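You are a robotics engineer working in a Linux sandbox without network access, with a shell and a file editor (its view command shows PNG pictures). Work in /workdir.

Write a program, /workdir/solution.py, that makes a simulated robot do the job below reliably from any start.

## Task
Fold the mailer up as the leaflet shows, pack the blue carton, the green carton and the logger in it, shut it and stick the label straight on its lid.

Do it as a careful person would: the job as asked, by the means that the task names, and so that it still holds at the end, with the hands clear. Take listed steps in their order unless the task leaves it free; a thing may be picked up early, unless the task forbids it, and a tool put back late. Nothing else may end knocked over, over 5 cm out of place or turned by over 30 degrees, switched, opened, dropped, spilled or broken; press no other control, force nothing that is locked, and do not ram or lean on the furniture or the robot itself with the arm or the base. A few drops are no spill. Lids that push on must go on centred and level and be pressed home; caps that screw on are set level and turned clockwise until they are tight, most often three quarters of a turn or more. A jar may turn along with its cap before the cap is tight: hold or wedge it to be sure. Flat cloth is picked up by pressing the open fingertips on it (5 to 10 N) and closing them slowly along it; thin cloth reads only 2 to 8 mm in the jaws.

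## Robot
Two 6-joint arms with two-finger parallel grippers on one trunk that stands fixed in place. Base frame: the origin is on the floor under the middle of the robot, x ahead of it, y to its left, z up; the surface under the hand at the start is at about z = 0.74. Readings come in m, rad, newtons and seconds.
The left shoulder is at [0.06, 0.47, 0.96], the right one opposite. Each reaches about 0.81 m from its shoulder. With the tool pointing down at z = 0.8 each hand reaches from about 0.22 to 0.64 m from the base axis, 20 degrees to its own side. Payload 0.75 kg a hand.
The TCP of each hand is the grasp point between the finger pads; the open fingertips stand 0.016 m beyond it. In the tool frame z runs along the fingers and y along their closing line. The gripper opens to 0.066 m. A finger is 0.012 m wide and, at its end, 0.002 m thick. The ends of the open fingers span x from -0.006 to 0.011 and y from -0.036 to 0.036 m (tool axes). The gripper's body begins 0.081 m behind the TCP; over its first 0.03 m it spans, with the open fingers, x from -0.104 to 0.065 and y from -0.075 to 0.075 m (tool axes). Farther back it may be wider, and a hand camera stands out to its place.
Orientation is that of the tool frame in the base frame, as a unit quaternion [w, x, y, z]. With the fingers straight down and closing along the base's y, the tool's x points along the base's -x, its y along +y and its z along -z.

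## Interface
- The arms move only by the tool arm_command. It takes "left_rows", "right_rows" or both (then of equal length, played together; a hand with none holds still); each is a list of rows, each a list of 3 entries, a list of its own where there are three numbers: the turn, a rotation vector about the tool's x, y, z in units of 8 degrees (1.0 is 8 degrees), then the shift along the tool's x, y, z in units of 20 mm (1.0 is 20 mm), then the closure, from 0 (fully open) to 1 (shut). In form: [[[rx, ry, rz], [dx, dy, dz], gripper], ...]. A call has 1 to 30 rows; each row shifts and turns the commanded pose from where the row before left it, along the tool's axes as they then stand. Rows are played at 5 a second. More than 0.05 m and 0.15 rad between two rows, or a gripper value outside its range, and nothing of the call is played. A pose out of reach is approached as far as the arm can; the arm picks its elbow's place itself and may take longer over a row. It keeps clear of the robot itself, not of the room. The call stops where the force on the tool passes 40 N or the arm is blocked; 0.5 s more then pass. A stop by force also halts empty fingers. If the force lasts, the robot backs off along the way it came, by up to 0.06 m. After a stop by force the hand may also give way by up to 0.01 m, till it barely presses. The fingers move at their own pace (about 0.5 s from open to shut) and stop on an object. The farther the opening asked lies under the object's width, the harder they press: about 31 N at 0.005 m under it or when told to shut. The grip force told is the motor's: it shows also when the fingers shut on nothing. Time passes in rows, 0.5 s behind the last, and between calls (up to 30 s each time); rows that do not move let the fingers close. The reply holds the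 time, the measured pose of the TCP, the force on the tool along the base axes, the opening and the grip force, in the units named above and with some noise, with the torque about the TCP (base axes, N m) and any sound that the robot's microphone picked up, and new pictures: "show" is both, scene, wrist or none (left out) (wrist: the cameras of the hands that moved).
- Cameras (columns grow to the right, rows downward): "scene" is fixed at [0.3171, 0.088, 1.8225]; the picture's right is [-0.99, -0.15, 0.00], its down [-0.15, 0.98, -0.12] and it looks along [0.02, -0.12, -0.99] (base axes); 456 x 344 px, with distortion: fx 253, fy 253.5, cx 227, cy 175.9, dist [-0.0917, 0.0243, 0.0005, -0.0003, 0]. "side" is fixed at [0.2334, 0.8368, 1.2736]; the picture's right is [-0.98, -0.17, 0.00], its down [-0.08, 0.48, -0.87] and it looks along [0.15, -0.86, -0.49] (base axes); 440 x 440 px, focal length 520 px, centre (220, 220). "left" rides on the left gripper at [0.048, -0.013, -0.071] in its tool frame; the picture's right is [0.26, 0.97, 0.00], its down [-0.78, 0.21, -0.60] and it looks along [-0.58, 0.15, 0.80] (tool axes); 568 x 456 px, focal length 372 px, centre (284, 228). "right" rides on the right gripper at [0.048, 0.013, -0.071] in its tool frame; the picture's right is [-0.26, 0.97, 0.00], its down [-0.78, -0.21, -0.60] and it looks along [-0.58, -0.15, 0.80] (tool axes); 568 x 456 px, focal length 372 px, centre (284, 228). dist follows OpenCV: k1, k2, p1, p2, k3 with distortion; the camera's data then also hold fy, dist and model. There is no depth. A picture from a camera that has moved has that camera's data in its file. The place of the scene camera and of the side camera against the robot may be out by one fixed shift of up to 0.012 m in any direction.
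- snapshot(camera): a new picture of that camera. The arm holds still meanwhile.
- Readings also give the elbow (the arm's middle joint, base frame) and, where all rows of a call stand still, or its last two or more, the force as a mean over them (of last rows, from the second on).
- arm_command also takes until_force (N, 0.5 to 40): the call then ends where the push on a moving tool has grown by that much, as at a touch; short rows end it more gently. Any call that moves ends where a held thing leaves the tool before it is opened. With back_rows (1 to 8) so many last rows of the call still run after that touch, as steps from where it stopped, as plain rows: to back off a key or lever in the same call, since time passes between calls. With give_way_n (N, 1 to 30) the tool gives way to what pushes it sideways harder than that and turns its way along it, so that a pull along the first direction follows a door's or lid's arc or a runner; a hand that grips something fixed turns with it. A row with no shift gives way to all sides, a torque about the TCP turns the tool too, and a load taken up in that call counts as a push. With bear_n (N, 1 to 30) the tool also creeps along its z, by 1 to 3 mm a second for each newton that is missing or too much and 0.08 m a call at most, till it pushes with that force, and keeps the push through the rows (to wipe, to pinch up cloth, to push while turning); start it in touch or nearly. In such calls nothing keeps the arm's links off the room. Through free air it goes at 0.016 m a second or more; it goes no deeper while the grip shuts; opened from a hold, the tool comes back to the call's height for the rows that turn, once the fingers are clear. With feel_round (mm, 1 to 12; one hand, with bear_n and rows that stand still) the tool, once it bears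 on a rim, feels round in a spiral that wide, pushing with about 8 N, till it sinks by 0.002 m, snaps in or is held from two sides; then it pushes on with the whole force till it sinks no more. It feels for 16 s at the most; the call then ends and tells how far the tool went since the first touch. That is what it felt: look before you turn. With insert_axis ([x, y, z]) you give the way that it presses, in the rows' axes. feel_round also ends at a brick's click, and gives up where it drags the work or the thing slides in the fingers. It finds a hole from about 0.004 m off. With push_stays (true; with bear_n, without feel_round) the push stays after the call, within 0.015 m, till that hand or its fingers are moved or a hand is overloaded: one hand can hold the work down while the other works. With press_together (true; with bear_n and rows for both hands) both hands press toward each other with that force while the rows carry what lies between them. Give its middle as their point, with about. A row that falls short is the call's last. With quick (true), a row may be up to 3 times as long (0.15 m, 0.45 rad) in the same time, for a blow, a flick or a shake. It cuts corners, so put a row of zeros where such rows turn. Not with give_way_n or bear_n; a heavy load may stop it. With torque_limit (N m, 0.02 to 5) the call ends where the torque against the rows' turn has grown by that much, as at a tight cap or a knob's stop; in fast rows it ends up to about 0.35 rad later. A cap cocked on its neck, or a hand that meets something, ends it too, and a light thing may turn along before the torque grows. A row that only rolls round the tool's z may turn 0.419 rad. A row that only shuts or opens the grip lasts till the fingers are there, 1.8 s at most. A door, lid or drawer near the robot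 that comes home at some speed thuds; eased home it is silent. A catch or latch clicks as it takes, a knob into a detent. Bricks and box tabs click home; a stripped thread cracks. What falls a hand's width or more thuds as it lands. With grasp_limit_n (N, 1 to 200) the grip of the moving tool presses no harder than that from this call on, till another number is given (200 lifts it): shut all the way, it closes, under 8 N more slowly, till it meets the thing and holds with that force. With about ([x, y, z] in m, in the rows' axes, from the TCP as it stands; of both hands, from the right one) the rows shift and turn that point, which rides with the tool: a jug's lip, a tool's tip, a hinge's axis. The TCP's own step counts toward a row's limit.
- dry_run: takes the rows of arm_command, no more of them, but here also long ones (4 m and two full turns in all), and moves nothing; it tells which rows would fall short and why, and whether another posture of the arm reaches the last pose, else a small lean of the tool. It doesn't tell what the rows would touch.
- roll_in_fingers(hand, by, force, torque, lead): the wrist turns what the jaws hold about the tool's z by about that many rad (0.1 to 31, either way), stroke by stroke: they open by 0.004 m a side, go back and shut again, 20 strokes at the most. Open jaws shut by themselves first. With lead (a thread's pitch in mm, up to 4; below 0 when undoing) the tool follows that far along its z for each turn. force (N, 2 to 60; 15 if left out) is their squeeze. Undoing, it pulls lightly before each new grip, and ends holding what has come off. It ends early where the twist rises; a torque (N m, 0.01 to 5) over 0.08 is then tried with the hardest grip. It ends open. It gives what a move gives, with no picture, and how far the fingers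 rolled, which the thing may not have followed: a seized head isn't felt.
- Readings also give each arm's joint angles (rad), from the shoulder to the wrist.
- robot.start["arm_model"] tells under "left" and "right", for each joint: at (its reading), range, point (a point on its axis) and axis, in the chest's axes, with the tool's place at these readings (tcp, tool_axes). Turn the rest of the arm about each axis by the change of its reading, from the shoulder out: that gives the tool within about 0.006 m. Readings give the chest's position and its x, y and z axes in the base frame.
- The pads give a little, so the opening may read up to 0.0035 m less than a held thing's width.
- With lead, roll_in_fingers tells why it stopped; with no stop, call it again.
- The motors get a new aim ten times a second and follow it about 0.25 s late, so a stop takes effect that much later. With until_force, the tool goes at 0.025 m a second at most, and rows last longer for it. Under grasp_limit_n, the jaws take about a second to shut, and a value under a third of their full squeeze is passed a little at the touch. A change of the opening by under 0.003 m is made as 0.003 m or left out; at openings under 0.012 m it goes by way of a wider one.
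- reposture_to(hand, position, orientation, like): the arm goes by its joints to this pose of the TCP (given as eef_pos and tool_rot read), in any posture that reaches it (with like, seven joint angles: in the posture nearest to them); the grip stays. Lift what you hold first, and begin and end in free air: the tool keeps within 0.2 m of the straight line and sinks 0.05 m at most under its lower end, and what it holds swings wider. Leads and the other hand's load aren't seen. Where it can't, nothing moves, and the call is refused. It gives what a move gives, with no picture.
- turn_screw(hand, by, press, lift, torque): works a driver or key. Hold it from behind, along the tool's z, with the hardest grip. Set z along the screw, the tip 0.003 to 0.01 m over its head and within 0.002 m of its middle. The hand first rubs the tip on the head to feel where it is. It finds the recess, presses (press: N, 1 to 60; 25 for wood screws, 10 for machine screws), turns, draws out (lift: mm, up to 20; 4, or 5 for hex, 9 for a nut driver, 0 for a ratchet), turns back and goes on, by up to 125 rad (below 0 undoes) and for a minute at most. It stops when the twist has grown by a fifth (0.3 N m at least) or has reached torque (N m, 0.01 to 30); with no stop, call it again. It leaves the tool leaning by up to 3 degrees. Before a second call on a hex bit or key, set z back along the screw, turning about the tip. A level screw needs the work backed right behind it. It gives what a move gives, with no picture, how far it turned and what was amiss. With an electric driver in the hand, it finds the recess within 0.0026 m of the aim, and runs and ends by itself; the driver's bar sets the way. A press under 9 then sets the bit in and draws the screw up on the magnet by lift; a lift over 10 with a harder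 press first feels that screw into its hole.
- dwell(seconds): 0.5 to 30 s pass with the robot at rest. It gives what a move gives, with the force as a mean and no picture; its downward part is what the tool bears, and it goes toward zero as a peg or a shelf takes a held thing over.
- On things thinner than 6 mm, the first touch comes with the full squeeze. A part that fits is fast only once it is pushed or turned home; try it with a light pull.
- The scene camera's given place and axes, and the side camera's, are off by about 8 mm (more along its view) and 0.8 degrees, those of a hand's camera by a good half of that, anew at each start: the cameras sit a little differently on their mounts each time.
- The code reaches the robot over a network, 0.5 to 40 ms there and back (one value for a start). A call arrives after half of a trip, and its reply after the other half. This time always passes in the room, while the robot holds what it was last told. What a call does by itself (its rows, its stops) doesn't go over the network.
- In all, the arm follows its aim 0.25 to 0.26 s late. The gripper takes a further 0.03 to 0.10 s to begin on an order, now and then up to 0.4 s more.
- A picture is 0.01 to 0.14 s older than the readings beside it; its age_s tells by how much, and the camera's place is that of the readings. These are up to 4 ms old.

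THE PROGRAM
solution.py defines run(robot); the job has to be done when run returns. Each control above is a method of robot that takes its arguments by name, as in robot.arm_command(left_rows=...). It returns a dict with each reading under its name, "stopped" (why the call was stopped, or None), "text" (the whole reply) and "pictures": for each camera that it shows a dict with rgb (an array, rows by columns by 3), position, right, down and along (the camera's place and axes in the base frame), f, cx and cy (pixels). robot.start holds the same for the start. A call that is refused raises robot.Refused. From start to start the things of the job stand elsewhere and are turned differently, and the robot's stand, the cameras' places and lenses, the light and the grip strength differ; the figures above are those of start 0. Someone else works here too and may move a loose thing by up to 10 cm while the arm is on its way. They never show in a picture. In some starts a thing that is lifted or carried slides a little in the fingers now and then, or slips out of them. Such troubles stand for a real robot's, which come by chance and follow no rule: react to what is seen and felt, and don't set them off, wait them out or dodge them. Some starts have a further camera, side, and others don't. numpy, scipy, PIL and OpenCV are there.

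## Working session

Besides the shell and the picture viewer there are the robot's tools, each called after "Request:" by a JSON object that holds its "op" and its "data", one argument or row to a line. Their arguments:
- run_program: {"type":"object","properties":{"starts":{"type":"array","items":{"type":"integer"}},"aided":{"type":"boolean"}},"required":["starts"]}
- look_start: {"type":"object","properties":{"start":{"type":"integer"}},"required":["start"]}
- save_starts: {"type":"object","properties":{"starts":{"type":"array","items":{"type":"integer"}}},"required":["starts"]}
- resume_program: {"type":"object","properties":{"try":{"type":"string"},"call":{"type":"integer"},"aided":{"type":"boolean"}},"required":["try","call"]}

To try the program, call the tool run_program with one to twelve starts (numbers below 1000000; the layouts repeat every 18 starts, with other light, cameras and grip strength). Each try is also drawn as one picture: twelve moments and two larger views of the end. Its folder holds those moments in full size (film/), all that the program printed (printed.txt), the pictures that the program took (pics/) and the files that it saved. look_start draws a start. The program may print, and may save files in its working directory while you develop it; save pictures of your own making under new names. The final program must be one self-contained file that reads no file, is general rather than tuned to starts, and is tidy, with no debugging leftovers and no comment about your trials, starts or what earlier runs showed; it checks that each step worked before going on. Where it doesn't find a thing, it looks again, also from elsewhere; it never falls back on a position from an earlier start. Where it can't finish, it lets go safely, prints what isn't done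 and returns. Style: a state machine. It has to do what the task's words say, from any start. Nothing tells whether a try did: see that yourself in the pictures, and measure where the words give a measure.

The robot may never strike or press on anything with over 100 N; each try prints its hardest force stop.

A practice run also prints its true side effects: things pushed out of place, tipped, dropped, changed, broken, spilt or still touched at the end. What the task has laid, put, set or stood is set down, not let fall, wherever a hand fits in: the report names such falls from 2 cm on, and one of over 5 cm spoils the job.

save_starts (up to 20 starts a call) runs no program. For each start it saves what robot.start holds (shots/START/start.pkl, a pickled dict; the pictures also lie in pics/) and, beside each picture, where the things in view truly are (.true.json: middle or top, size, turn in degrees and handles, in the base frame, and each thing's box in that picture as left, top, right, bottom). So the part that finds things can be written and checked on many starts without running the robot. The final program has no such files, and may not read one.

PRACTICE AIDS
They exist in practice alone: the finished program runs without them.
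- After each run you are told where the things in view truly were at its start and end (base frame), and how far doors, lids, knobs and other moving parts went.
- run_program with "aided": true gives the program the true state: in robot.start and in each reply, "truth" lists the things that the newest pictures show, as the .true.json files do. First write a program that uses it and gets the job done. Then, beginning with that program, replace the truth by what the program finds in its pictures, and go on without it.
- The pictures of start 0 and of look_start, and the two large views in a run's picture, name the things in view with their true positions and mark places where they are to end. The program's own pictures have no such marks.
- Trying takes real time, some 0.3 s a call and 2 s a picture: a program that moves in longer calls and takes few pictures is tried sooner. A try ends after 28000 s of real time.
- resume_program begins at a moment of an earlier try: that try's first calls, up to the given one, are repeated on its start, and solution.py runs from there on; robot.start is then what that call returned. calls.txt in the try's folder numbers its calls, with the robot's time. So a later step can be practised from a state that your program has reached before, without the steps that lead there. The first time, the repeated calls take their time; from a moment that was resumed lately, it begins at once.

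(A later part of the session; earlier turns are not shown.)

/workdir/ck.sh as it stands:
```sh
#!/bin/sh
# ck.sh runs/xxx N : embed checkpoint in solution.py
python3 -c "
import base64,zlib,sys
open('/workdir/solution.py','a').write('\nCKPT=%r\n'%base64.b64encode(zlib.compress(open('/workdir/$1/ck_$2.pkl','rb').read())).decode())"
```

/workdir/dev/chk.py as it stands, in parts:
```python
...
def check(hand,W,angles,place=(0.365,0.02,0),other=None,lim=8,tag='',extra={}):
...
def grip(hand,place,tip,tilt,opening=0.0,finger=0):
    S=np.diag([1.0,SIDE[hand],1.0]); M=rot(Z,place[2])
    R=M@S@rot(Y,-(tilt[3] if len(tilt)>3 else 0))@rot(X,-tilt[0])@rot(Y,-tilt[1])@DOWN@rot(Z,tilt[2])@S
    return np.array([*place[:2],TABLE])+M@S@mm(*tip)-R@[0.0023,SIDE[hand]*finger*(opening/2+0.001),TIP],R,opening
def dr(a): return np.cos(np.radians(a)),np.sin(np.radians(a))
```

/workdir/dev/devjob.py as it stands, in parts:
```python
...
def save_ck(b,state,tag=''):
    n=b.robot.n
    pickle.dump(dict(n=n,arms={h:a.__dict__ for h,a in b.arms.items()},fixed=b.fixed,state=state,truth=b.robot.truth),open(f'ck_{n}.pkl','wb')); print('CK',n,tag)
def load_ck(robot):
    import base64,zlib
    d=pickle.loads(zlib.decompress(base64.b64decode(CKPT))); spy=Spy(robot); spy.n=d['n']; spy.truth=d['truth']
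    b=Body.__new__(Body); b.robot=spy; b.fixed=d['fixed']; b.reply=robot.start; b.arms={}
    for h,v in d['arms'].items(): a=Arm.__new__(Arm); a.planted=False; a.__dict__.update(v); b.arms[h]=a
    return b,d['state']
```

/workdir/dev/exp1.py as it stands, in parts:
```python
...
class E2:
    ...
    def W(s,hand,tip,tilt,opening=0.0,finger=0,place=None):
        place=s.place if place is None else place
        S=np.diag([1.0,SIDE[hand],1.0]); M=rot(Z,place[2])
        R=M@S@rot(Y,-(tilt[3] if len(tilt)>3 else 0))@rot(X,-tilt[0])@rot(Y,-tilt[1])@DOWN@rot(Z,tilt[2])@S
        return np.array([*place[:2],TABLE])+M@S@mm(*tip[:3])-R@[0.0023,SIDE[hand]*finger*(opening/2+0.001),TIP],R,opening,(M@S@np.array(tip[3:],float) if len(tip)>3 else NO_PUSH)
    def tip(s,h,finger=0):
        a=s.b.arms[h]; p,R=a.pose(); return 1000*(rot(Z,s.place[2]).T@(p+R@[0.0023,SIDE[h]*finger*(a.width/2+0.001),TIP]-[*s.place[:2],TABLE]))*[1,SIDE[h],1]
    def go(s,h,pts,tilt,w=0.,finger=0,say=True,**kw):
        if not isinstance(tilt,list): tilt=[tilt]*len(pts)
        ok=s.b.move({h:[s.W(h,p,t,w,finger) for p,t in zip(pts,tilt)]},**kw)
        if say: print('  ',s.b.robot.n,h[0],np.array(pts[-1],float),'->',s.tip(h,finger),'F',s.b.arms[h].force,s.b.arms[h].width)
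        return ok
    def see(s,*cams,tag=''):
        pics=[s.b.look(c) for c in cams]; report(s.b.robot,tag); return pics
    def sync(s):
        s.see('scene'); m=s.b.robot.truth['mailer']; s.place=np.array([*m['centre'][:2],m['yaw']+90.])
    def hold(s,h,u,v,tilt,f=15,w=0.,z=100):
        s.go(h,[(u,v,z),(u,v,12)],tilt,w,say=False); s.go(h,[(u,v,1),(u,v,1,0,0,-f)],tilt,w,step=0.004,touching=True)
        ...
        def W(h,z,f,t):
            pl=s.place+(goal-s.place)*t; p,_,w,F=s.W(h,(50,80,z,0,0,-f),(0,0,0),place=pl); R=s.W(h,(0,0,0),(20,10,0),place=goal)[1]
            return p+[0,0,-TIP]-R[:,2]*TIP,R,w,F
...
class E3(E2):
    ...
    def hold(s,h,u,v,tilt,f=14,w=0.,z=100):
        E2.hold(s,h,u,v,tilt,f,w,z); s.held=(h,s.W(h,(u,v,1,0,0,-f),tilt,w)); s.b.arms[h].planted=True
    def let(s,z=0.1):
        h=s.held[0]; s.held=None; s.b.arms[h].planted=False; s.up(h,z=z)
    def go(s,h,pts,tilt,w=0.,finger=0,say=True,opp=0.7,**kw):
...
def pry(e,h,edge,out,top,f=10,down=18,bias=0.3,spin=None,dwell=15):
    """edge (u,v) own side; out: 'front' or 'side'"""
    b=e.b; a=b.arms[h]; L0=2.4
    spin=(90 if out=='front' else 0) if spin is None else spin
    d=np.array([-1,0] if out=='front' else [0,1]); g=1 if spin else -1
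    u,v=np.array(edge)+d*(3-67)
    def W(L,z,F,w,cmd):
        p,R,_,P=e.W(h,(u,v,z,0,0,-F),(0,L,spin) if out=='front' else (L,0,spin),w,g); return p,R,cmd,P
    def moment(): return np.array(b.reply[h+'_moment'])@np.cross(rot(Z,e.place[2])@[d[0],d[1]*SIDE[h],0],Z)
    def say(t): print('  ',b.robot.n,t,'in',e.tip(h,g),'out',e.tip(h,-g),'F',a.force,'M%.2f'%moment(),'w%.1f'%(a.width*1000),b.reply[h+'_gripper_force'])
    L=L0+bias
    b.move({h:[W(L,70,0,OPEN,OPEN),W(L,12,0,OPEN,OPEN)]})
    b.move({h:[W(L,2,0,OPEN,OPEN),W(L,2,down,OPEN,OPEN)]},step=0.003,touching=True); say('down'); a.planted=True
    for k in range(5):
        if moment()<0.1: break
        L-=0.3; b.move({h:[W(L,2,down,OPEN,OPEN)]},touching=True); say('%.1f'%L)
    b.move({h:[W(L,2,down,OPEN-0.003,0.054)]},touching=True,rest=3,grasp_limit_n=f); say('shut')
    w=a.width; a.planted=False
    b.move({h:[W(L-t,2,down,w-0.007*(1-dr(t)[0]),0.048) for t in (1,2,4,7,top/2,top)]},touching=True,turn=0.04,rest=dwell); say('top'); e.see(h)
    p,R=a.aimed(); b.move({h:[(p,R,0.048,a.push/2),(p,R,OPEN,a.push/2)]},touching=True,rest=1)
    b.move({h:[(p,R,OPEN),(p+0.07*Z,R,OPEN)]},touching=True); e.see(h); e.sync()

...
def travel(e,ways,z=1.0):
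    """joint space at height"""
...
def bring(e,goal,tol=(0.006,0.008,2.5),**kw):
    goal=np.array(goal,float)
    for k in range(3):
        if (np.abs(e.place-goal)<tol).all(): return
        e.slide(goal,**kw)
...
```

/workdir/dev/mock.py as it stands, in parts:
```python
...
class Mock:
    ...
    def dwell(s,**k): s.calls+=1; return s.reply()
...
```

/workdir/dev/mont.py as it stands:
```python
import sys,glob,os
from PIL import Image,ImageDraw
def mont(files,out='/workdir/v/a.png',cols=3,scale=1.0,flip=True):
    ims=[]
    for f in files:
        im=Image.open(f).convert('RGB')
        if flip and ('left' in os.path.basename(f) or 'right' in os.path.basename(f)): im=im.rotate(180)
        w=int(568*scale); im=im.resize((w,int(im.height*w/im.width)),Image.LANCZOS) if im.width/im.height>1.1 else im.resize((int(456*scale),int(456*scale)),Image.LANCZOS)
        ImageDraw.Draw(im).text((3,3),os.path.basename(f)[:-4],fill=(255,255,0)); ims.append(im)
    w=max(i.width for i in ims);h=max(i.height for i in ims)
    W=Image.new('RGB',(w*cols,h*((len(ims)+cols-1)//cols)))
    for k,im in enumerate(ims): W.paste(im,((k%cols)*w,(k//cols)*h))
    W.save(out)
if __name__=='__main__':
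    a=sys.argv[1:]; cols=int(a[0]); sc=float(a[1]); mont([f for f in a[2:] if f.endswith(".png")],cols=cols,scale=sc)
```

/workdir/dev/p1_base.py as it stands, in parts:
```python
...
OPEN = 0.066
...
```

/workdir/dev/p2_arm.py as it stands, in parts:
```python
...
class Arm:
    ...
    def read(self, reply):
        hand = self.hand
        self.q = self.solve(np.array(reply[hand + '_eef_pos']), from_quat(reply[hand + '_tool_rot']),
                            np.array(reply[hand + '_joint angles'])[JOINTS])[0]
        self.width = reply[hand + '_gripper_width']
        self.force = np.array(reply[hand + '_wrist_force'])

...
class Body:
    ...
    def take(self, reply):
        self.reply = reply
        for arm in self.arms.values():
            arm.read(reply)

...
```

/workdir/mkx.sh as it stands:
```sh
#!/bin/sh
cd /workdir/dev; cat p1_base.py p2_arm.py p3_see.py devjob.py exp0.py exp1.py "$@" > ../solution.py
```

Request:
{"op": "resume_program", "data": {
  "try": "034_start17",
  "call": 74,
  "aided": true
}}

```text
start 17: the program crashed; ended at 188 s after 46 calls; force stops 0; side effects: wj mailer left inner is still touched; picture: runs/037_start17/film.png
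truly, at the start (base frame, m): mailer middle [0.34, 0.048, 0.741], turned -90.0 degrees; blue carton middle [0.439, 0.474, 0.763], turned -26.0 degrees; mailer inside top [0.344, 0.048, 0.743], turned -90.0 degrees; green carton middle [0.406, 0.407, 0.758], turned -26.0 degrees; logger middle [0.374, 0.342, 0.757], turned -26.0 degrees; label middle [0.359, -0.316, 0.815], turned -83.0 degrees; mailer front wall middle [0.258, 0.048, 0.741], turned to -0.0 degrees (shut 90.0, open 0.0); mailer right front ear middle [0.26, -0.068, 0.741], turned to -0.0 degrees (shut 90.0, open 0.0); mailer right outer wall middle [0.34, -0.075, 0.741], turned to -0.0 degrees (shut 90.0, open 0.0); mailer right wall top middle [0.34, -0.106, 0.741], turned to 0.0 degrees (shut 90.0, open 0.0); mailer back wall middle [0.421, 0.049, 0.741], turned to -0.0 degrees (shut 90.0, open 0.0); mailer right inner wall middle [0.34, -0.136, 0.741], turned to 0.0 degrees (shut 90.0, open 0.0); mailer right back ear middle [0.42, -0.067, 0.741], turned to 0.0 degrees (shut 90.0, open 0.0); mailer left front ear middle [0.259, 0.164, 0.741], turned to -0.0 degrees (shut 90.0, open 0.0); mailer left outer wall middle [0.339, 0.172, 0.741], turned to -0.0 degrees (shut 90.0, open 0.0); mailer left wall top middle [0.339, 0.203, 0.741], turned to 0.0 degrees (shut 90.0, open 0.0)
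truly, at the end (base frame, m): mailer middle [0.362, 0.022, 0.742], turned -94.0 degrees; blue carton middle [0.439, 0.474, 0.763], turned -26.0 degrees; mailer inside top [0.366, 0.022, 0.743], turned -94.0 degrees; green carton middle [0.406, 0.407, 0.758], turned -26.0 degrees; logger middle [0.374, 0.342, 0.757], turned -26.0 degrees; label middle [0.359, -0.316, 0.815], turned -83.0 degrees; mailer left inner wall middle [0.376, 0.206, 0.741], turned to 0.1 degrees (shut 90.0, open 0.0); mailer left wall top middle [0.373, 0.176, 0.741], turned to -0.1 degrees (shut 90.0, open 0.0); mailer left outer wall middle [0.371, 0.145, 0.742], turned to -0.1 degrees (shut 90.0, open 0.0); mailer left front ear middle [0.31, 0.142, 0.767], turned to 0.0 degrees (shut 90.0, open 0.0); mailer left back ear middle [0.45, 0.132, 0.744], turned to 0.3 degrees (shut 90.0, open 0.0); mailer right lid wing middle [0.516, -0.094, 0.752], turned to 0.3 degrees (shut 90.0, open 0.0); mailer tuck flap middle [0.598, 0.004, 0.758], turned to 0.2 degrees (shut 90.0, open 0.0); mailer left lid wing middle [0.53, 0.113, 0.759], turned to 21.3 degrees (shut 90.0, open 0.0); sample board middle [0.406, 0.407, 0.744], turned -26.0 degrees; mailer lid middle [0.523, 0.01, 0.751], turned to -1.1 degrees (shut 90.0, open 0.0)
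truly, parts that move: mailer front wall turns from 90 (shut) to 0 (open) degrees: -0 at the start, -0 to 76.6 on the way, 76.3 at the end; mailer right front ear turns from 90 (shut) to 0 (open) degrees: -0 at the start, -0 to -0 on the way, 0 at the end; mailer right outer wall turns from 90 (shut) to 0 (open) degrees: -0 at the start, -0.1 to 0.1 on the way, -0 at the end; mailer right wall top turns from 90 (shut) to 0 (open) degrees: 0 at the start, 0 to 1 on the way, 0.9 at the end; mailer back wall turns from 90 (shut) to 0 (open) degrees: -0 at the start, -0 to 4.6 on the way, 4.6 at the end; mailer right inner wall turns from 90 (shut) to 0 (open) degrees: 0 at the start, 0 to 0 on the way, -0 at the end; mailer right back ear turns from 90 (shut) to 0 (open) degrees: 0 at the start, 0 to 0 on the way, 0 at the end; mailer left front ear turns from 90 (shut) to 0 (open) degrees: -0 at the start, -0 to -0 on the way, 0 at the end
op=1 | [0.338, 0.032, 0.741] 17.0 tilt 0
   99 l [169. 140.  -1.   0.   0.  -3.] -> [168.9 140.7  -0.8] F [-1.6  2.7 10.6] w65.4 | H [11.9 34.3  3.9] [ 2.6  4.4 19.7]
   100 l [169.  105.    7.2] -> [172.1 108.9   5.6] F [-7.6  4.1  3.3] w66.0 | H [11.7 34.4  3.9] [ 0.9  0.5 21. ]
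[101]  back=1 front=76 Lwing=21 Rtop=1 | [0.338, 0.031, 0.741] 16.0 tilt 0
   103 l [ 81.8 105.  113. ] -> [ 81.5 105.2 113.5] F [ 5.9 -2.9 -3.5] w65.8 | H [11.6 34.6  3.9] [ 0.4  0.5 22.8]
[105]  back=5 front=76 lid=-2 Rtop=1 | [0.338, 0.031, 0.741] 16.0 tilt 0
   106 l [147. 170.  69.] -> [148.2 170.3  69.7] F [ 6.  -3.4 -5.8] w65.8 | H [11.6 34.6  3.9] [ 0.7  1.3 22.3]
[108]  back=5 front=76 Lwing=21 Ltop=1 lid=-2 Rtop=1 | [0.339, 0.032, 0.745] 16.0 tilt 3
[109]  back=5 front=76 Lwing=21 Ltop=1 Rtop=1 | [0.339, 0.032, 0.745] 16.0 tilt 3
CK 109 
   slid [357.5  14.1  -4.6]
   slid [361.1  23.3  -4.7]
[116]  Ltop=1 Rtop=1 | [0.362, 0.022, 0.746] -4.0 tilt 5
   119 l [-10. 190.   1.   0.   0. -16.] -> [ -8.5 190.2   3.6] F [ 4.1  0.3 28. ] w66.0
[120]  front=76 Lwing=21 lid=-1 | [0.362, 0.022, 0.742] -4.0 tilt 0
Traceback (most recent call last):
  File "solution.py", line 790, in run
    e.bring([0.36,0.02,-5.]); over_back(e); save_ck(b,e.place)
                              ~~~~~~~~~^^^
  File "solution.py", line 785, in over_back
    sweep([(a0,130),(a0,55),*np.linspace(a0,141,11)[1:]]); b.take(b.robot.dwell(seconds=7))
    ~~~~~^^^^^^^^^^^^^^^^^^^^^^^^^^^^^^^^^^^^^^^^^^^^^^^^
  File "solution.py", line 784, in sweep
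    def sweep(L,**k): P=[arc(*a) if isinstance(a,tuple) else arc(a) for a in L]; e.go(h,[p for p,t in P],[t for p,t in P],touching=True,step=0.02,**k)
                                                                                 ~~~~^^^^^^^^^^^^^^^^^^^^^^^^^^^^^^^^^^^^^^^^^^^^^^^^^^^^^^^^^^^^^^^^^
  File "solution.py", line 680, in go
    ok=s.b.move(ways,**kw)
  File "solution.py", line 269, in move
    plans = {hand: self.arms[hand].rows(poses[hand] + poses[hand][-1:] * rest) for hand in ways}
                   ~~~~~~~~~~~~~~~~~~~~^^^^^^^^^^^^^^^^^^^^^^^^^^^^^^^^^^^^^^^
  File "solution.py", line 223, in rows
    raise Trouble(f'the {self.hand} hand cannot reach {np.round(p, 3)}')
<run_path>.Trouble: the right hand cannot reach [ 0.6 -0.1  0.7]
```

```bash
cd /workdir && head -22 runs/037_start17/printed.txt; python3 dev/mont.py 2 0.9 $(ls runs/037_start17/pics/*left.png | tail -4)
```

```text
[75]  front=77 | [0.375, 0.023, 0.742] -1.0 tilt 0
   slid [336.   33.5  16.9]
[81]  Ltop=1 Rtop=1 | [0.337, 0.033, 0.742] 17.0 tilt 0
   84 down in [162.9  67.3   0.9] out [162.9 134.5  -2.2] F [ 8.9 -6.1 25. ] M1.10 w65.3 0.1
   85 2.4 in [163.   67.4   0.7] out [163.  134.6  -2.1] F [ 6.7 -5.3 23.7] M0.63 w65.3 0.1
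   86 2.1 in [162.8  67.7   0.7] out [163.  134.6  -2.1] F [-0.4 -0.5 20.5] M0.27 w65.0 0.1
   87 1.8 in [162.8  67.7   0.5] out [162.6 135.7  -1.9] F [-4.2  3.4 21.5] M-0.98 w66.0 0.1
   88 shut in [162.2  69.1   0.5] out [161.6 131.8  -1.6] F [-2.2  1.  23.1] M-0.56 w60.7 9.8
   89 top in [162.4  68.9   0.4] out [162.  126.5  19.5] F [-13.5  10.6  25.7] M-0.67 w58.7 7.3
[90]  front=76 Lwing=28 Rtop=1 | [0.336, 0.034, 0.742] 17.0 tilt 0
[93]  front=76 Lwing=10 Rtop=1 | [0.337, 0.03, 0.742] 16.0 tilt 0
[94]  front=76 Lwing=10 Rtop=1 | [0.337, 0.03, 0.742] 16.0 tilt 0
   96 r [ 15.  35.   1.   0.   0. -14.] -> [14.1 32.2  3.9] F [ 2.6  2.8 21.9] w0.0
[97]  front=76 Lwing=10 Rtop=1 | [0.338, 0.032, 0.741] 17.0 tilt 0
   99 l [169. 140.  -1.   0.   0.  -3.] -> [168.9 140.7  -0.8] F [-1.6  2.7 10.6] w65.4 | H [11.9 34.3  3.9] [ 2.6  4.4 19.7]
   100 l [169.  105.    7.2] -> [172.1 108.9   5.6] F [-7.6  4.1  3.3] w66.0 | H [11.7 34.4  3.9] [ 0.9  0.5 21. ]
[101]  back=1 front=76 Lwing=21 Rtop=1 | [0.338, 0.031, 0.741] 16.0 tilt 0
   103 l [ 81.8 105.  113. ] -> [ 81.5 105.2 113.5] F [ 5.9 -2.9 -3.5] w65.8 | H [11.6 34.6  3.9] [ 0.4  0.5 22.8]
[105]  back=5 front=76 lid=-2 Rtop=1 | [0.338, 0.031, 0.741] 16.0 tilt 0
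   106 l [147. 170.  69.] -> [148.2 170.3  69.7] F [ 6.  -3.4 -5.8] w65.8 | H [11.6 34.6  3.9] [ 0.7  1.3 22.3]
[108]  back=5 front=76 Lwing=21 Ltop=1 lid=-2 Rtop=1 | [0.339, 0.032, 0.745] 16.0 tilt 3
[109]  back=5 front=76 Lwing=21 Ltop=1 Rtop=1 | [0.339, 0.032, 0.745] 16.0 tilt 3
```

View /workdir/v/a.png

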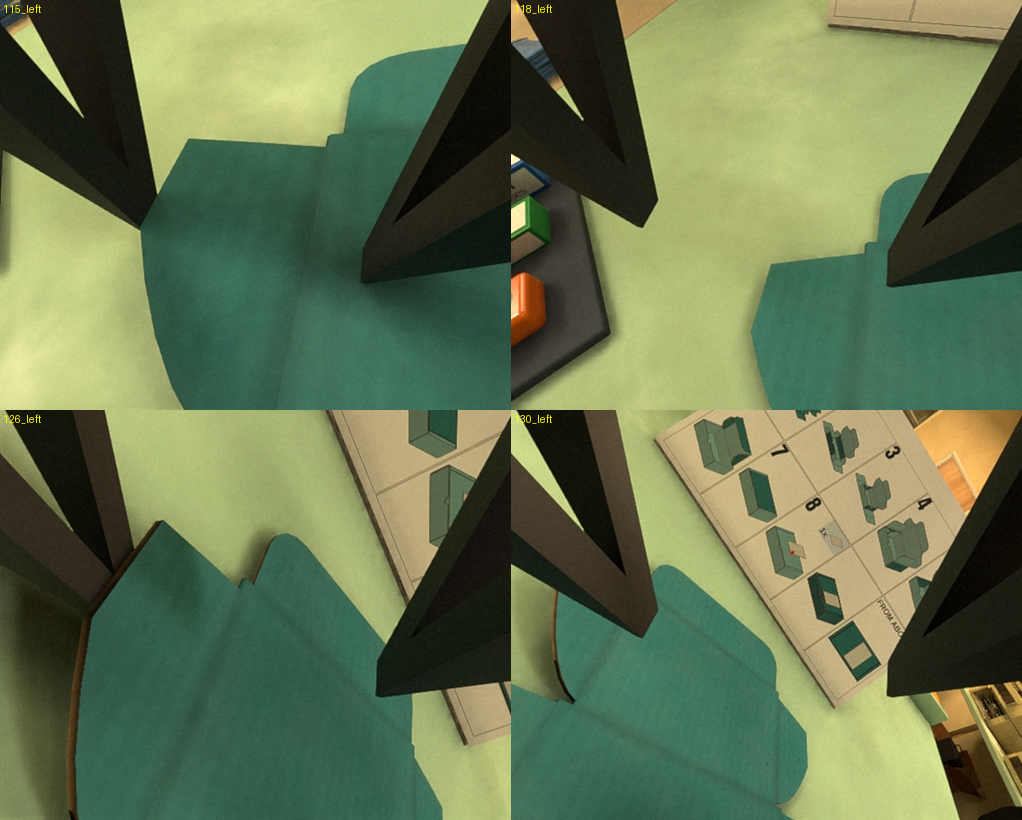

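```bash
cd /workdir && cat > dev/t17.py <<'E'
exec(open('/workdir/dev/chk.py').read())
pl=(0.33,0.04,22); A={'front':78}
for L in (2.4,-28): check('left',grip('left',pl,(199,50,3),(0,-L,90),OPEN,-1),A,pl,tag='pry')
H=grip('right',pl,(-10,192,3),(10,0,-90),OPEN)
def arc(a):
    r,v,L,sw=(np.interp(a,(0,8,25,60,90,120,142),t) for t in ((184,184,182,176,172,168,165),(74,68,55,52,52,52,52),(42,50,62,62,58,50,45),(0,0,0,0,0,-5,-10)))
    c,s=dr(a); return (54+r*c,v,1.4+r*s),(L,0,0,sw)
for th,ph in ((0,0),(7,8),(22,25),(38,42),(55,60),(70,75),(85,90),(100,105),(116,120),(136,141)):
    check('left',grip('left',pl,*arc(ph),OPEN,1),{**A,'back':th,'lid':6*(th>0),'tuck':18},pl,H,tag=str(th),lim=15)
for th in (100,120,136): check('right',H,{**A,'back':th,'lid':6},pl,lim=15)
E
python3 dev/t17.py
```

```text
pry l reach 0.560  q [ 0.   1.2 -0.6] low 87  lid:0[f-1 z16 @199,45] tuck:3[f+1 z16 @263,56]
pry l reach 0.501  q [-0.6  0.8 -0. ] low 69  lid:0[f-1 z16 @199,48]
0 l reach 0.452  q [ 1.2  0.5 -0.3] low 46  tuck:-1[f+1 z9 @233,80]
7 l reach 0.437  q [ 1.5  0.6 -0.5] low 58  tuck:3[f+1 z-1 @230,80]
22 l reach 0.412  q [ 1.8  0.7 -0.8] low 88  lid:11[f+1 z-5 @214,84] tuck:-4[f+1 z-9 @235,80]
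38 l reach 0.390  q [ 1.7  0.7 -0.7]   lid:11[f+1 z20 @214,55] tuck:-5[f+1 z-10 @236,80]
55 l reach 0.365  q [ 1.8  0.6 -0.6]   lid:13[f+1 z28 @214,46] tuck:-6[f+1 z-12 @236,80]
70 l reach 0.348  q [ 1.8  0.5 -0.6]   lid:12[f+1 z28 @214,46] tuck:-6[f+1 z-12 @236,80]
85 l reach 0.332  q [ 1.8  0.4 -0.5]   lid:10[f+1 z26 @214,48] tuck:-6[f+1 z-11 @235,79]
100 l reach 0.328  q [ 1.7  0.3 -0.3]   lid:6[f+1 z22 @214,51] tuck:-5[f+1 z-11 @235,79]
116 l reach 0.327  q [ 1.6  0.2 -0.2]   lid:4[f+1 z19 @214,52] tuck:-1[f+1 z10 @226,58]
136 l reach 0.327  q [ 1.8  0.2 -0.2]  plate 25 lid:-0[f+1 z11 @214,58] tuck:-2[f+1 z10 @223,58] Lwing:12[f+1 z-5 @206,84]
 r reach 0.453  q [0.2 0.8 1.7] low 82  Rinner:-0[f-1 z16 @-45,-195]
 r reach 0.453  q [0.2 0.8 1.7] low 82  Rwing:13[cam z-58 @157,-130] Rinner:-0[f-1 z16 @-45,-195]
 r reach 0.453  q [0.2 0.8 1.7] low 82  Rwing:13[cam z-58 @187,-130] Rinner:-0[f-1 z16 @-45,-195]
```

```bash
cd /workdir && sed -i 's/((184,184,182,176,172,168,165),(74,68,55,52,52,52,52),(42,50,62,62,58,50,45),(0,0,0,0,0,-5,-10))/((184,184,184,180,176,170,165),(74,68,56,54,54,52,52),(42,50,62,62,58,45,35),(0,0,0,-8,-15,-18,-20))/' dev/t17.py && python3 dev/t17.py
python3 - <<'E'
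s=open('/workdir/dev/exp1.py').read()
s=s.replace("""    spin=(90 if out=='front' else 0) if spin is None else spin
    d=np.array([-1,0] if out=='front' else [0,1]); g=1 if spin else -1
""","""    spin=(0 if out=='side' else 90) if spin is None else spin
    d=np.array({'front':[-1,0],'far':[1,0],'side':[0,1]}[out]); g=-1 if spin==0 or out=='far' else 1
""").replace("(0,L,spin) if out=='front' else (L,0,spin)","(L*d[1],-L*d[0],spin)")
open('/workdir/dev/exp1.py','w').write(s)
E
cat > dev/e19.py <<'E'
def raise_back(e):
    b=e.b; h='left'
    e.travel({'right':e.W('right',(-10,192,110),(10,0,-90),OPEN),'left':e.W('left',(230,50,110),(0,0,90),OPEN)})
    pry(e,'left',(263,48),'far',30,f=9)
    e.hold('right',-10,192,(10,0,-90),16,OPEN); e.sync()
    def arc(a,push=0):
        r,v,L,sw=(np.interp(a,(0,8,25,60,90,120,142),t) for t in ((184,184,184,180,176,170,165),(74,68,56,54,54,52,52),(42,50,62,62,58,45,35),(0,0,0,-8,-15,-18,-20)))
        c,s=dr(a); return (54+r*c,v,1.4+r*s,0,-push,0),(L,0,0,sw)
    T=(42,0,0); w=OPEN
    e.travel({h:e.W(h,(238,92,70),T,w,1)}); e.go(h,[(238,92,10)],T,w,1)
    e.go(h,[(238,90,0),(238,90,-1,0,0,-3)],T,w,1,step=0.002,touching=True); z0=e.tip(h,1)[2]
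    e.go(h,[(238,90,z0+1),(238,74,z0+1),(238,74,z0+1,0,-2,0)],T,w,1,step=0.004,touching=True); e.see(h)
    def sweep(L,**k): P=[arc(a,np.interp(a,(8,30),(2,0))) for a in L]; e.go(h,[p for p,t in P],[t for p,t in P],w,1,touching=True,step=0.015,**k)
    for L in ([4,8],[16,25],[36,48,60],[70,80,90],[100,110,120],[130,141]): sweep(L); e.see(h,'side')
    b.take(b.robot.dwell(seconds=6))
    sweep([130,118,106,94,82,70,64]); p,t=arc(64); e.go(h,[(p[0],190,p[2]+20)],t,w,1); e.let(); e.see('side',h); e.sync()
def run(robot):
    b,place=load_ck(robot); e=E3(b,place); e.sync()
    e.bring([0.33,0.04,22.]); save_ck(b,e.place); raise_back(e); save_ck(b,e.place)
E
./mkx.sh exp2.py e19.py && ./ck.sh runs/034_start17 74 && python3 dev/mock.py
```

```text
pry l reach 0.560  q [ 0.   1.2 -0.6] low 87  lid:0[f-1 z16 @199,45] tuck:3[f+1 z16 @263,56]
pry l reach 0.501  q [-0.6  0.8 -0. ] low 69  lid:0[f-1 z16 @199,48]
0 l reach 0.452  q [ 1.2  0.5 -0.3] low 46  tuck:-1[f+1 z9 @233,80]
7 l reach 0.437  q [ 1.5  0.6 -0.5] low 58  tuck:3[f+1 z-1 @230,80]
22 l reach 0.412  q [ 1.8  0.7 -0.8] low 88  lid:13[f+1 z-4 @214,84] tuck:-3[f+1 z-9 @236,80]
38 l reach 0.398  q [ 1.7  0.7 -0.6]   lid:13[f+1 z28 @214,49] tuck:-5[f+1 z-8 @238,79]
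55 l reach 0.377  q [ 1.7  0.7 -0.4]   tuck:-5[f+1 z-10 @241,80]
70 l reach 0.363  q [ 1.6  0.7 -0.3]   tuck:-5[f+1 z-10 @241,80]
85 l reach 0.348  q [ 1.6  0.6 -0.2]   lid:12[f+1 z28 @214,49] tuck:-4[f+1 z-10 @239,80]
100 l reach 0.348  q [1.4 0.5 0.1]   lid:7[f+1 z22 @214,52] tuck:-2[f+1 z8 @232,61]
116 l reach 0.353  q [1.3 0.5 0.3]   lid:4[f+1 z20 @214,52] tuck:0[f+1 z14 @229,55]
136 l reach 0.367  q [1.1 0.5 0.6]   lid:-1[f+1 z11 @214,57] tuck:-1[f+1 z12 @217,55]
 r reach 0.453  q [0.2 0.8 1.7] low 82  Rinner:-0[f-1 z16 @-45,-195]
 r reach 0.453  q [0.2 0.8 1.7] low 82  Rwing:13[cam z-58 @157,-130] Rinner:-0[f-1 z16 @-45,-195]
 r reach 0.453  q [0.2 0.8 1.7] low 82  Rwing:13[cam z-58 @187,-130] Rinner:-0[f-1 z16 @-45,-195]
mock ok 55 calls 314 rows
```

Request:
{"op": "resume_program", "data": {
  "try": "034_start17",
  "call": 74,
  "aided": true
}}

```text
start 17: the program ran to its end; ended at 184 s after 55 calls; force stops 0; side effects: none; picture: runs/038_start17/film.png
truly, at the start (base frame, m): mailer middle [0.34, 0.048, 0.741], turned -90.0 degrees; blue carton middle [0.439, 0.474, 0.763], turned -26.0 degrees; mailer inside top [0.344, 0.048, 0.743], turned -90.0 degrees; green carton middle [0.406, 0.407, 0.758], turned -26.0 degrees; logger middle [0.374, 0.342, 0.757], turned -26.0 degrees; label middle [0.359, -0.316, 0.815], turned -83.0 degrees; mailer front wall middle [0.258, 0.048, 0.741], turned to -0.0 degrees (shut 90.0, open 0.0); mailer right front ear middle [0.26, -0.068, 0.741], turned to -0.0 degrees (shut 90.0, open 0.0); mailer right outer wall middle [0.34, -0.075, 0.741], turned to -0.0 degrees (shut 90.0, open 0.0); mailer right wall top middle [0.34, -0.106, 0.741], turned to 0.0 degrees (shut 90.0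, open 0.0); mailer back wall middle [0.421, 0.049, 0.741], turned to -0.0 degrees (shut 90.0, open 0.0); mailer right inner wall middle [0.34, -0.136, 0.741], turned to 0.0 degrees (shut 90.0, open 0.0); mailer right back ear middle [0.42, -0.067, 0.741], turned to 0.0 degrees (shut 90.0, open 0.0); mailer left front ear middle [0.259, 0.164, 0.741], turned to -0.0 degrees (shut 90.0, open 0.0); mailer left outer wall middle [0.339, 0.172, 0.741], turned to -0.0 degrees (shut 90.0, open 0.0); mailer left wall top middle [0.339, 0.203, 0.741], turned to 0.0 degrees (shut 90.0, open 0.0)
truly, at the end (base frame, m): mailer middle [0.334, 0.041, 0.742], turned -68.0 degrees; blue carton middle [0.439, 0.474, 0.763], turned -26.0 degrees; mailer inside top [0.338, 0.042, 0.743], turned -68.0 degrees; green carton middle [0.406, 0.407, 0.758], turned -26.0 degrees; logger middle [0.374, 0.342, 0.757], turned -26.0 degrees; label middle [0.359, -0.316, 0.815], turned -83.0 degrees; mailer right inner wall middle [0.402, -0.131, 0.741], turned to 0.2 degrees (shut 90.0, open 0.0); mailer right wall top middle [0.391, -0.103, 0.742], turned to -0.2 degrees (shut 90.0, open 0.0); mailer right front ear middle [0.321, -0.089, 0.767], turned to 0.0 degrees (shut 90.0, open 0.0); mailer right outer wall middle [0.379, -0.074, 0.742], turned to 0.0 degrees (shut 90.0, open 0.0); mailer right back ear middle [0.451, -0.038, 0.742], turned to 0.0 degrees (shut 90.0, open 0.0); label feeder middle [0.397, -0.311, 0.777], turned -83.0 degrees; mailer front wall middle [0.278, 0.019, 0.768], turned to 76.4 degrees (shut 90.0, open 0.0); mailer right lid wing middle [0.523, 0.003, 0.742], turned to 0.3 degrees (shut 90.0, open 0.0); mailer left lid wing middle [0.447, 0.198, 0.742],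 turned to 0.2 degrees (shut 90.0, open 0.0); mailer left back ear middle [0.366, 0.178, 0.742], turned to 0.1 degrees (shut 90.0, open 0.0)
truly, parts that move: mailer front wall turns from 90 (shut) to 0 (open) degrees: -0 at the start, -0 to 76.6 on the way, 76.4 at the end; mailer right front ear turns from 90 (shut) to 0 (open) degrees: -0 at the start, -0 to -0 on the way, 0 at the end; mailer right outer wall turns from 90 (shut) to 0 (open) degrees: -0 at the start, -0.1 to 0.1 on the way, 0 at the end; mailer right wall top turns from 90 (shut) to 0 (open) degrees: 0 at the start, -0.2 to 0.9 on the way, -0.2 at the end; mailer back wall turns from 90 (shut) to 0 (open) degrees: -0 at the start, -0 to -0 on the way, -0 at the end; mailer right inner wall turns from 90 (shut) to 0 (open) degrees: 0 at the start, 0 to 0.2 on the way, 0.2 at the end; mailer right back ear turns from 90 (shut) to 0 (open) degrees: 0 at the start, 0 to 0 on the way, 0 at the end; mailer left front ear turns from 90 (shut) to 0 (open) degrees: -0 at the start, -0 to -0 on the way, 0 at the end
 -1.7 26.9] M0.17 w65.3 0.0
   88 1.8 in [199.   49.8   0.4] out [266.9  50.4  -2.3] F [ 9.8 -5.1 28.3] M-0.98 w66.0 0.1
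   89 shut in [198.9  49.9   0.5] out [264.1  50.4  -2.3] F [ 7.6 -3.3 27. ] M-0.67 w63.3 6.8
   91 top in [199.9  51.2   1. ] out [244.6  51.6  24.2] F [ 7.  -5.5 10.5] M-0.22 w48.3 0.0
[92]  Rtop=1 | [0.333, 0.041, 0.742] 22.0 tilt 0
[95]  Rtop=1 | [0.332, 0.04, 0.742] 22.0 tilt 0
[96]  Rtop=1 | [0.332, 0.04, 0.742] 22.0 tilt 0
   98 r [-10. 192.   1.   0.   0. -16.] -> [-10.7 192.    1.1] F [ 2.1  1.7 23.1] w65.8
[99]   | [0.332, 0.04, 0.742] 22.0 tilt 0
   101 l [238.  92.  10.] -> [238.3  93.5   9.6] F [-6.5  3.6  3.7] w66.0 | H [-10.8 192.1   1.2] [ 2.2  1.5 21.9]
   102 l [238.  90.  -1.   0.   0.  -3.] -> [238.6  89.7  -1.2] F [ 0.6 -0.1  8.5] w65.1 | H [-10.8 192.1   1.1] [ 1.9  1.6 22.8]
   103 l [238.   74.   -0.2   0.   -2.    0. ] -> [235.2  67.5   3.1] F [ 2.1 -0.3 -1.9] w66.0 | H [-10.6 192.1   1.2] [ 3.1  1.3 22.3]
[104]   | [0.334, 0.041, 0.742] 22.0 tilt 0
   105 l [236.2  68.   27.    0.   -2.    0. ] -> [233.7  63.7  29.2] F [ 9.2 -2.8 -5.2] w66.0 | H [-10.6 192.2   1.2] [ 3.7  1.9 23.7]
[107]   | [0.334, 0.041, 0.742] 22.0 tilt 0
   108 l [220.8  56.   79.2   0.   -0.5   0. ] -> [220.5  54.6  79.9] F [ 9.  -2.7 -4.8] w66.0 | H [-10.6 192.1   1.2] [ 5.8  4.9 23.6]
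[110]   | [0.334, 0.041, 0.742] 22.0 tilt 0
   111 l [144.   54.  157.3   0.   -0.    0. ] -> [143.7  53.7 157.8] F [ 8.5 -2.4 -4.8] w66.0 | H [-10.7 192.2   1.1] [ 5.   3.9 24. ]
[113]  front=76 | [0.334, 0.041, 0.742] 22.0 tilt 0
   114 l [ 54.   54.  177.4   0.   -0.    0. ] -> [ 53.7  53.2 177.7] F [ 7.4 -4.2 -3.2] w66.0 | H [-10.7 192.2   1.1] [ 4.8  3.7 24.1]
[116]  front=76 | [0.334, 0.041, 0.742] 22.0 tilt 0
   117 l [-31.   52.  148.6   0.   -0.    0. ] -> [-31.1  51.8 147.5] F [-3.8  5.6  1.1] w66.0 | H [-10.7 192.2   1.1] [ 4.5  4.1 21.8]
[119]  front=76 | [0.334, 0.041, 0.742] 22.0 tilt 0
   120 l [-74.4  52.  105.4   0.   -0.    0. ] -> [-73.2  51.3 104.7] F [-4.3  5.3  0. ] w66.0 | H [-10.7 192.2   1.1] [ 3.9  3.  23.2]
[122]  front=76 Ltop=1 | [0.334, 0.041, 0.742] 22.0 tilt 0
   124 l [132.7  54.  162.7   0.   -0.    0. ] -> [133.3  53.5 162.9] F [-6.4  1.9  1.9] w66.0 | H [-10.8 192.3   1.2] [ 2.6  3.1 22.7]
   125 l [132.7 190.  182.7] -> [132.6 188.8 181.9] F [ 6.8 -2.8 -3.2] w66.0 | H [-10.8 192.3   1.2] [ 3.5  2.9 22.9]
[128]  front=76 Ltop=1 | [0.334, 0.041, 0.742] 22.0 tilt 0
[129]  front=76 | [0.334, 0.041, 0.742] 22.0 tilt 0
CK 129
```

```bash
cd /workdir && ls && ls dev runs | head -120
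```

```text
ck.sh
dev
mk.sh
mkx.sh
pics
runs
shots
solution.py
start0
v
dev:
base.py
cal.py
cam.py
chk.py
crop.py
devjob.py
e1.py
e10.py
e11.py
e12.py
e13.py
e14.py
e15.py
e16.py
e17.py
e18.py
e19.py
e2.py
e3.py
e4.py
e5.py
e6.py
e7.py
e8.py
e9.py
exp0.py
exp1.py
exp2.py
fit.py
mock.py
model.py
mont.py
mot.py
p1_base.py
p2_arm.py
p3_see.py
t1.py
t10.py
t11.py
t12.py
t13.py
t14.py
t15.py
t16.py
t17.py
t18.py
t19.py
t2.py
t3.py
t4.py
t5.py
t6.py
t7.py
t8.py
t9.py
util.py

runs:
002_start0
003_start5
004_start0
005_start17
006_start17
006_start5
006_start7
007_start17
008_start17
009_start17
010_start17
010_start4
011_start17
012_start17
013_start17
014_start17
015_start17
016_start17
017_start17
018_start17
019_start17
020_start17
021_start17
022_start17
023_start17
024_start17
025_start17
026_start17
027_start17
028_start17
029_start17
030_start17
031_start17
032_start17
033_start17
034_start17
035_start17
036_start17
037_start17
038_start17
```

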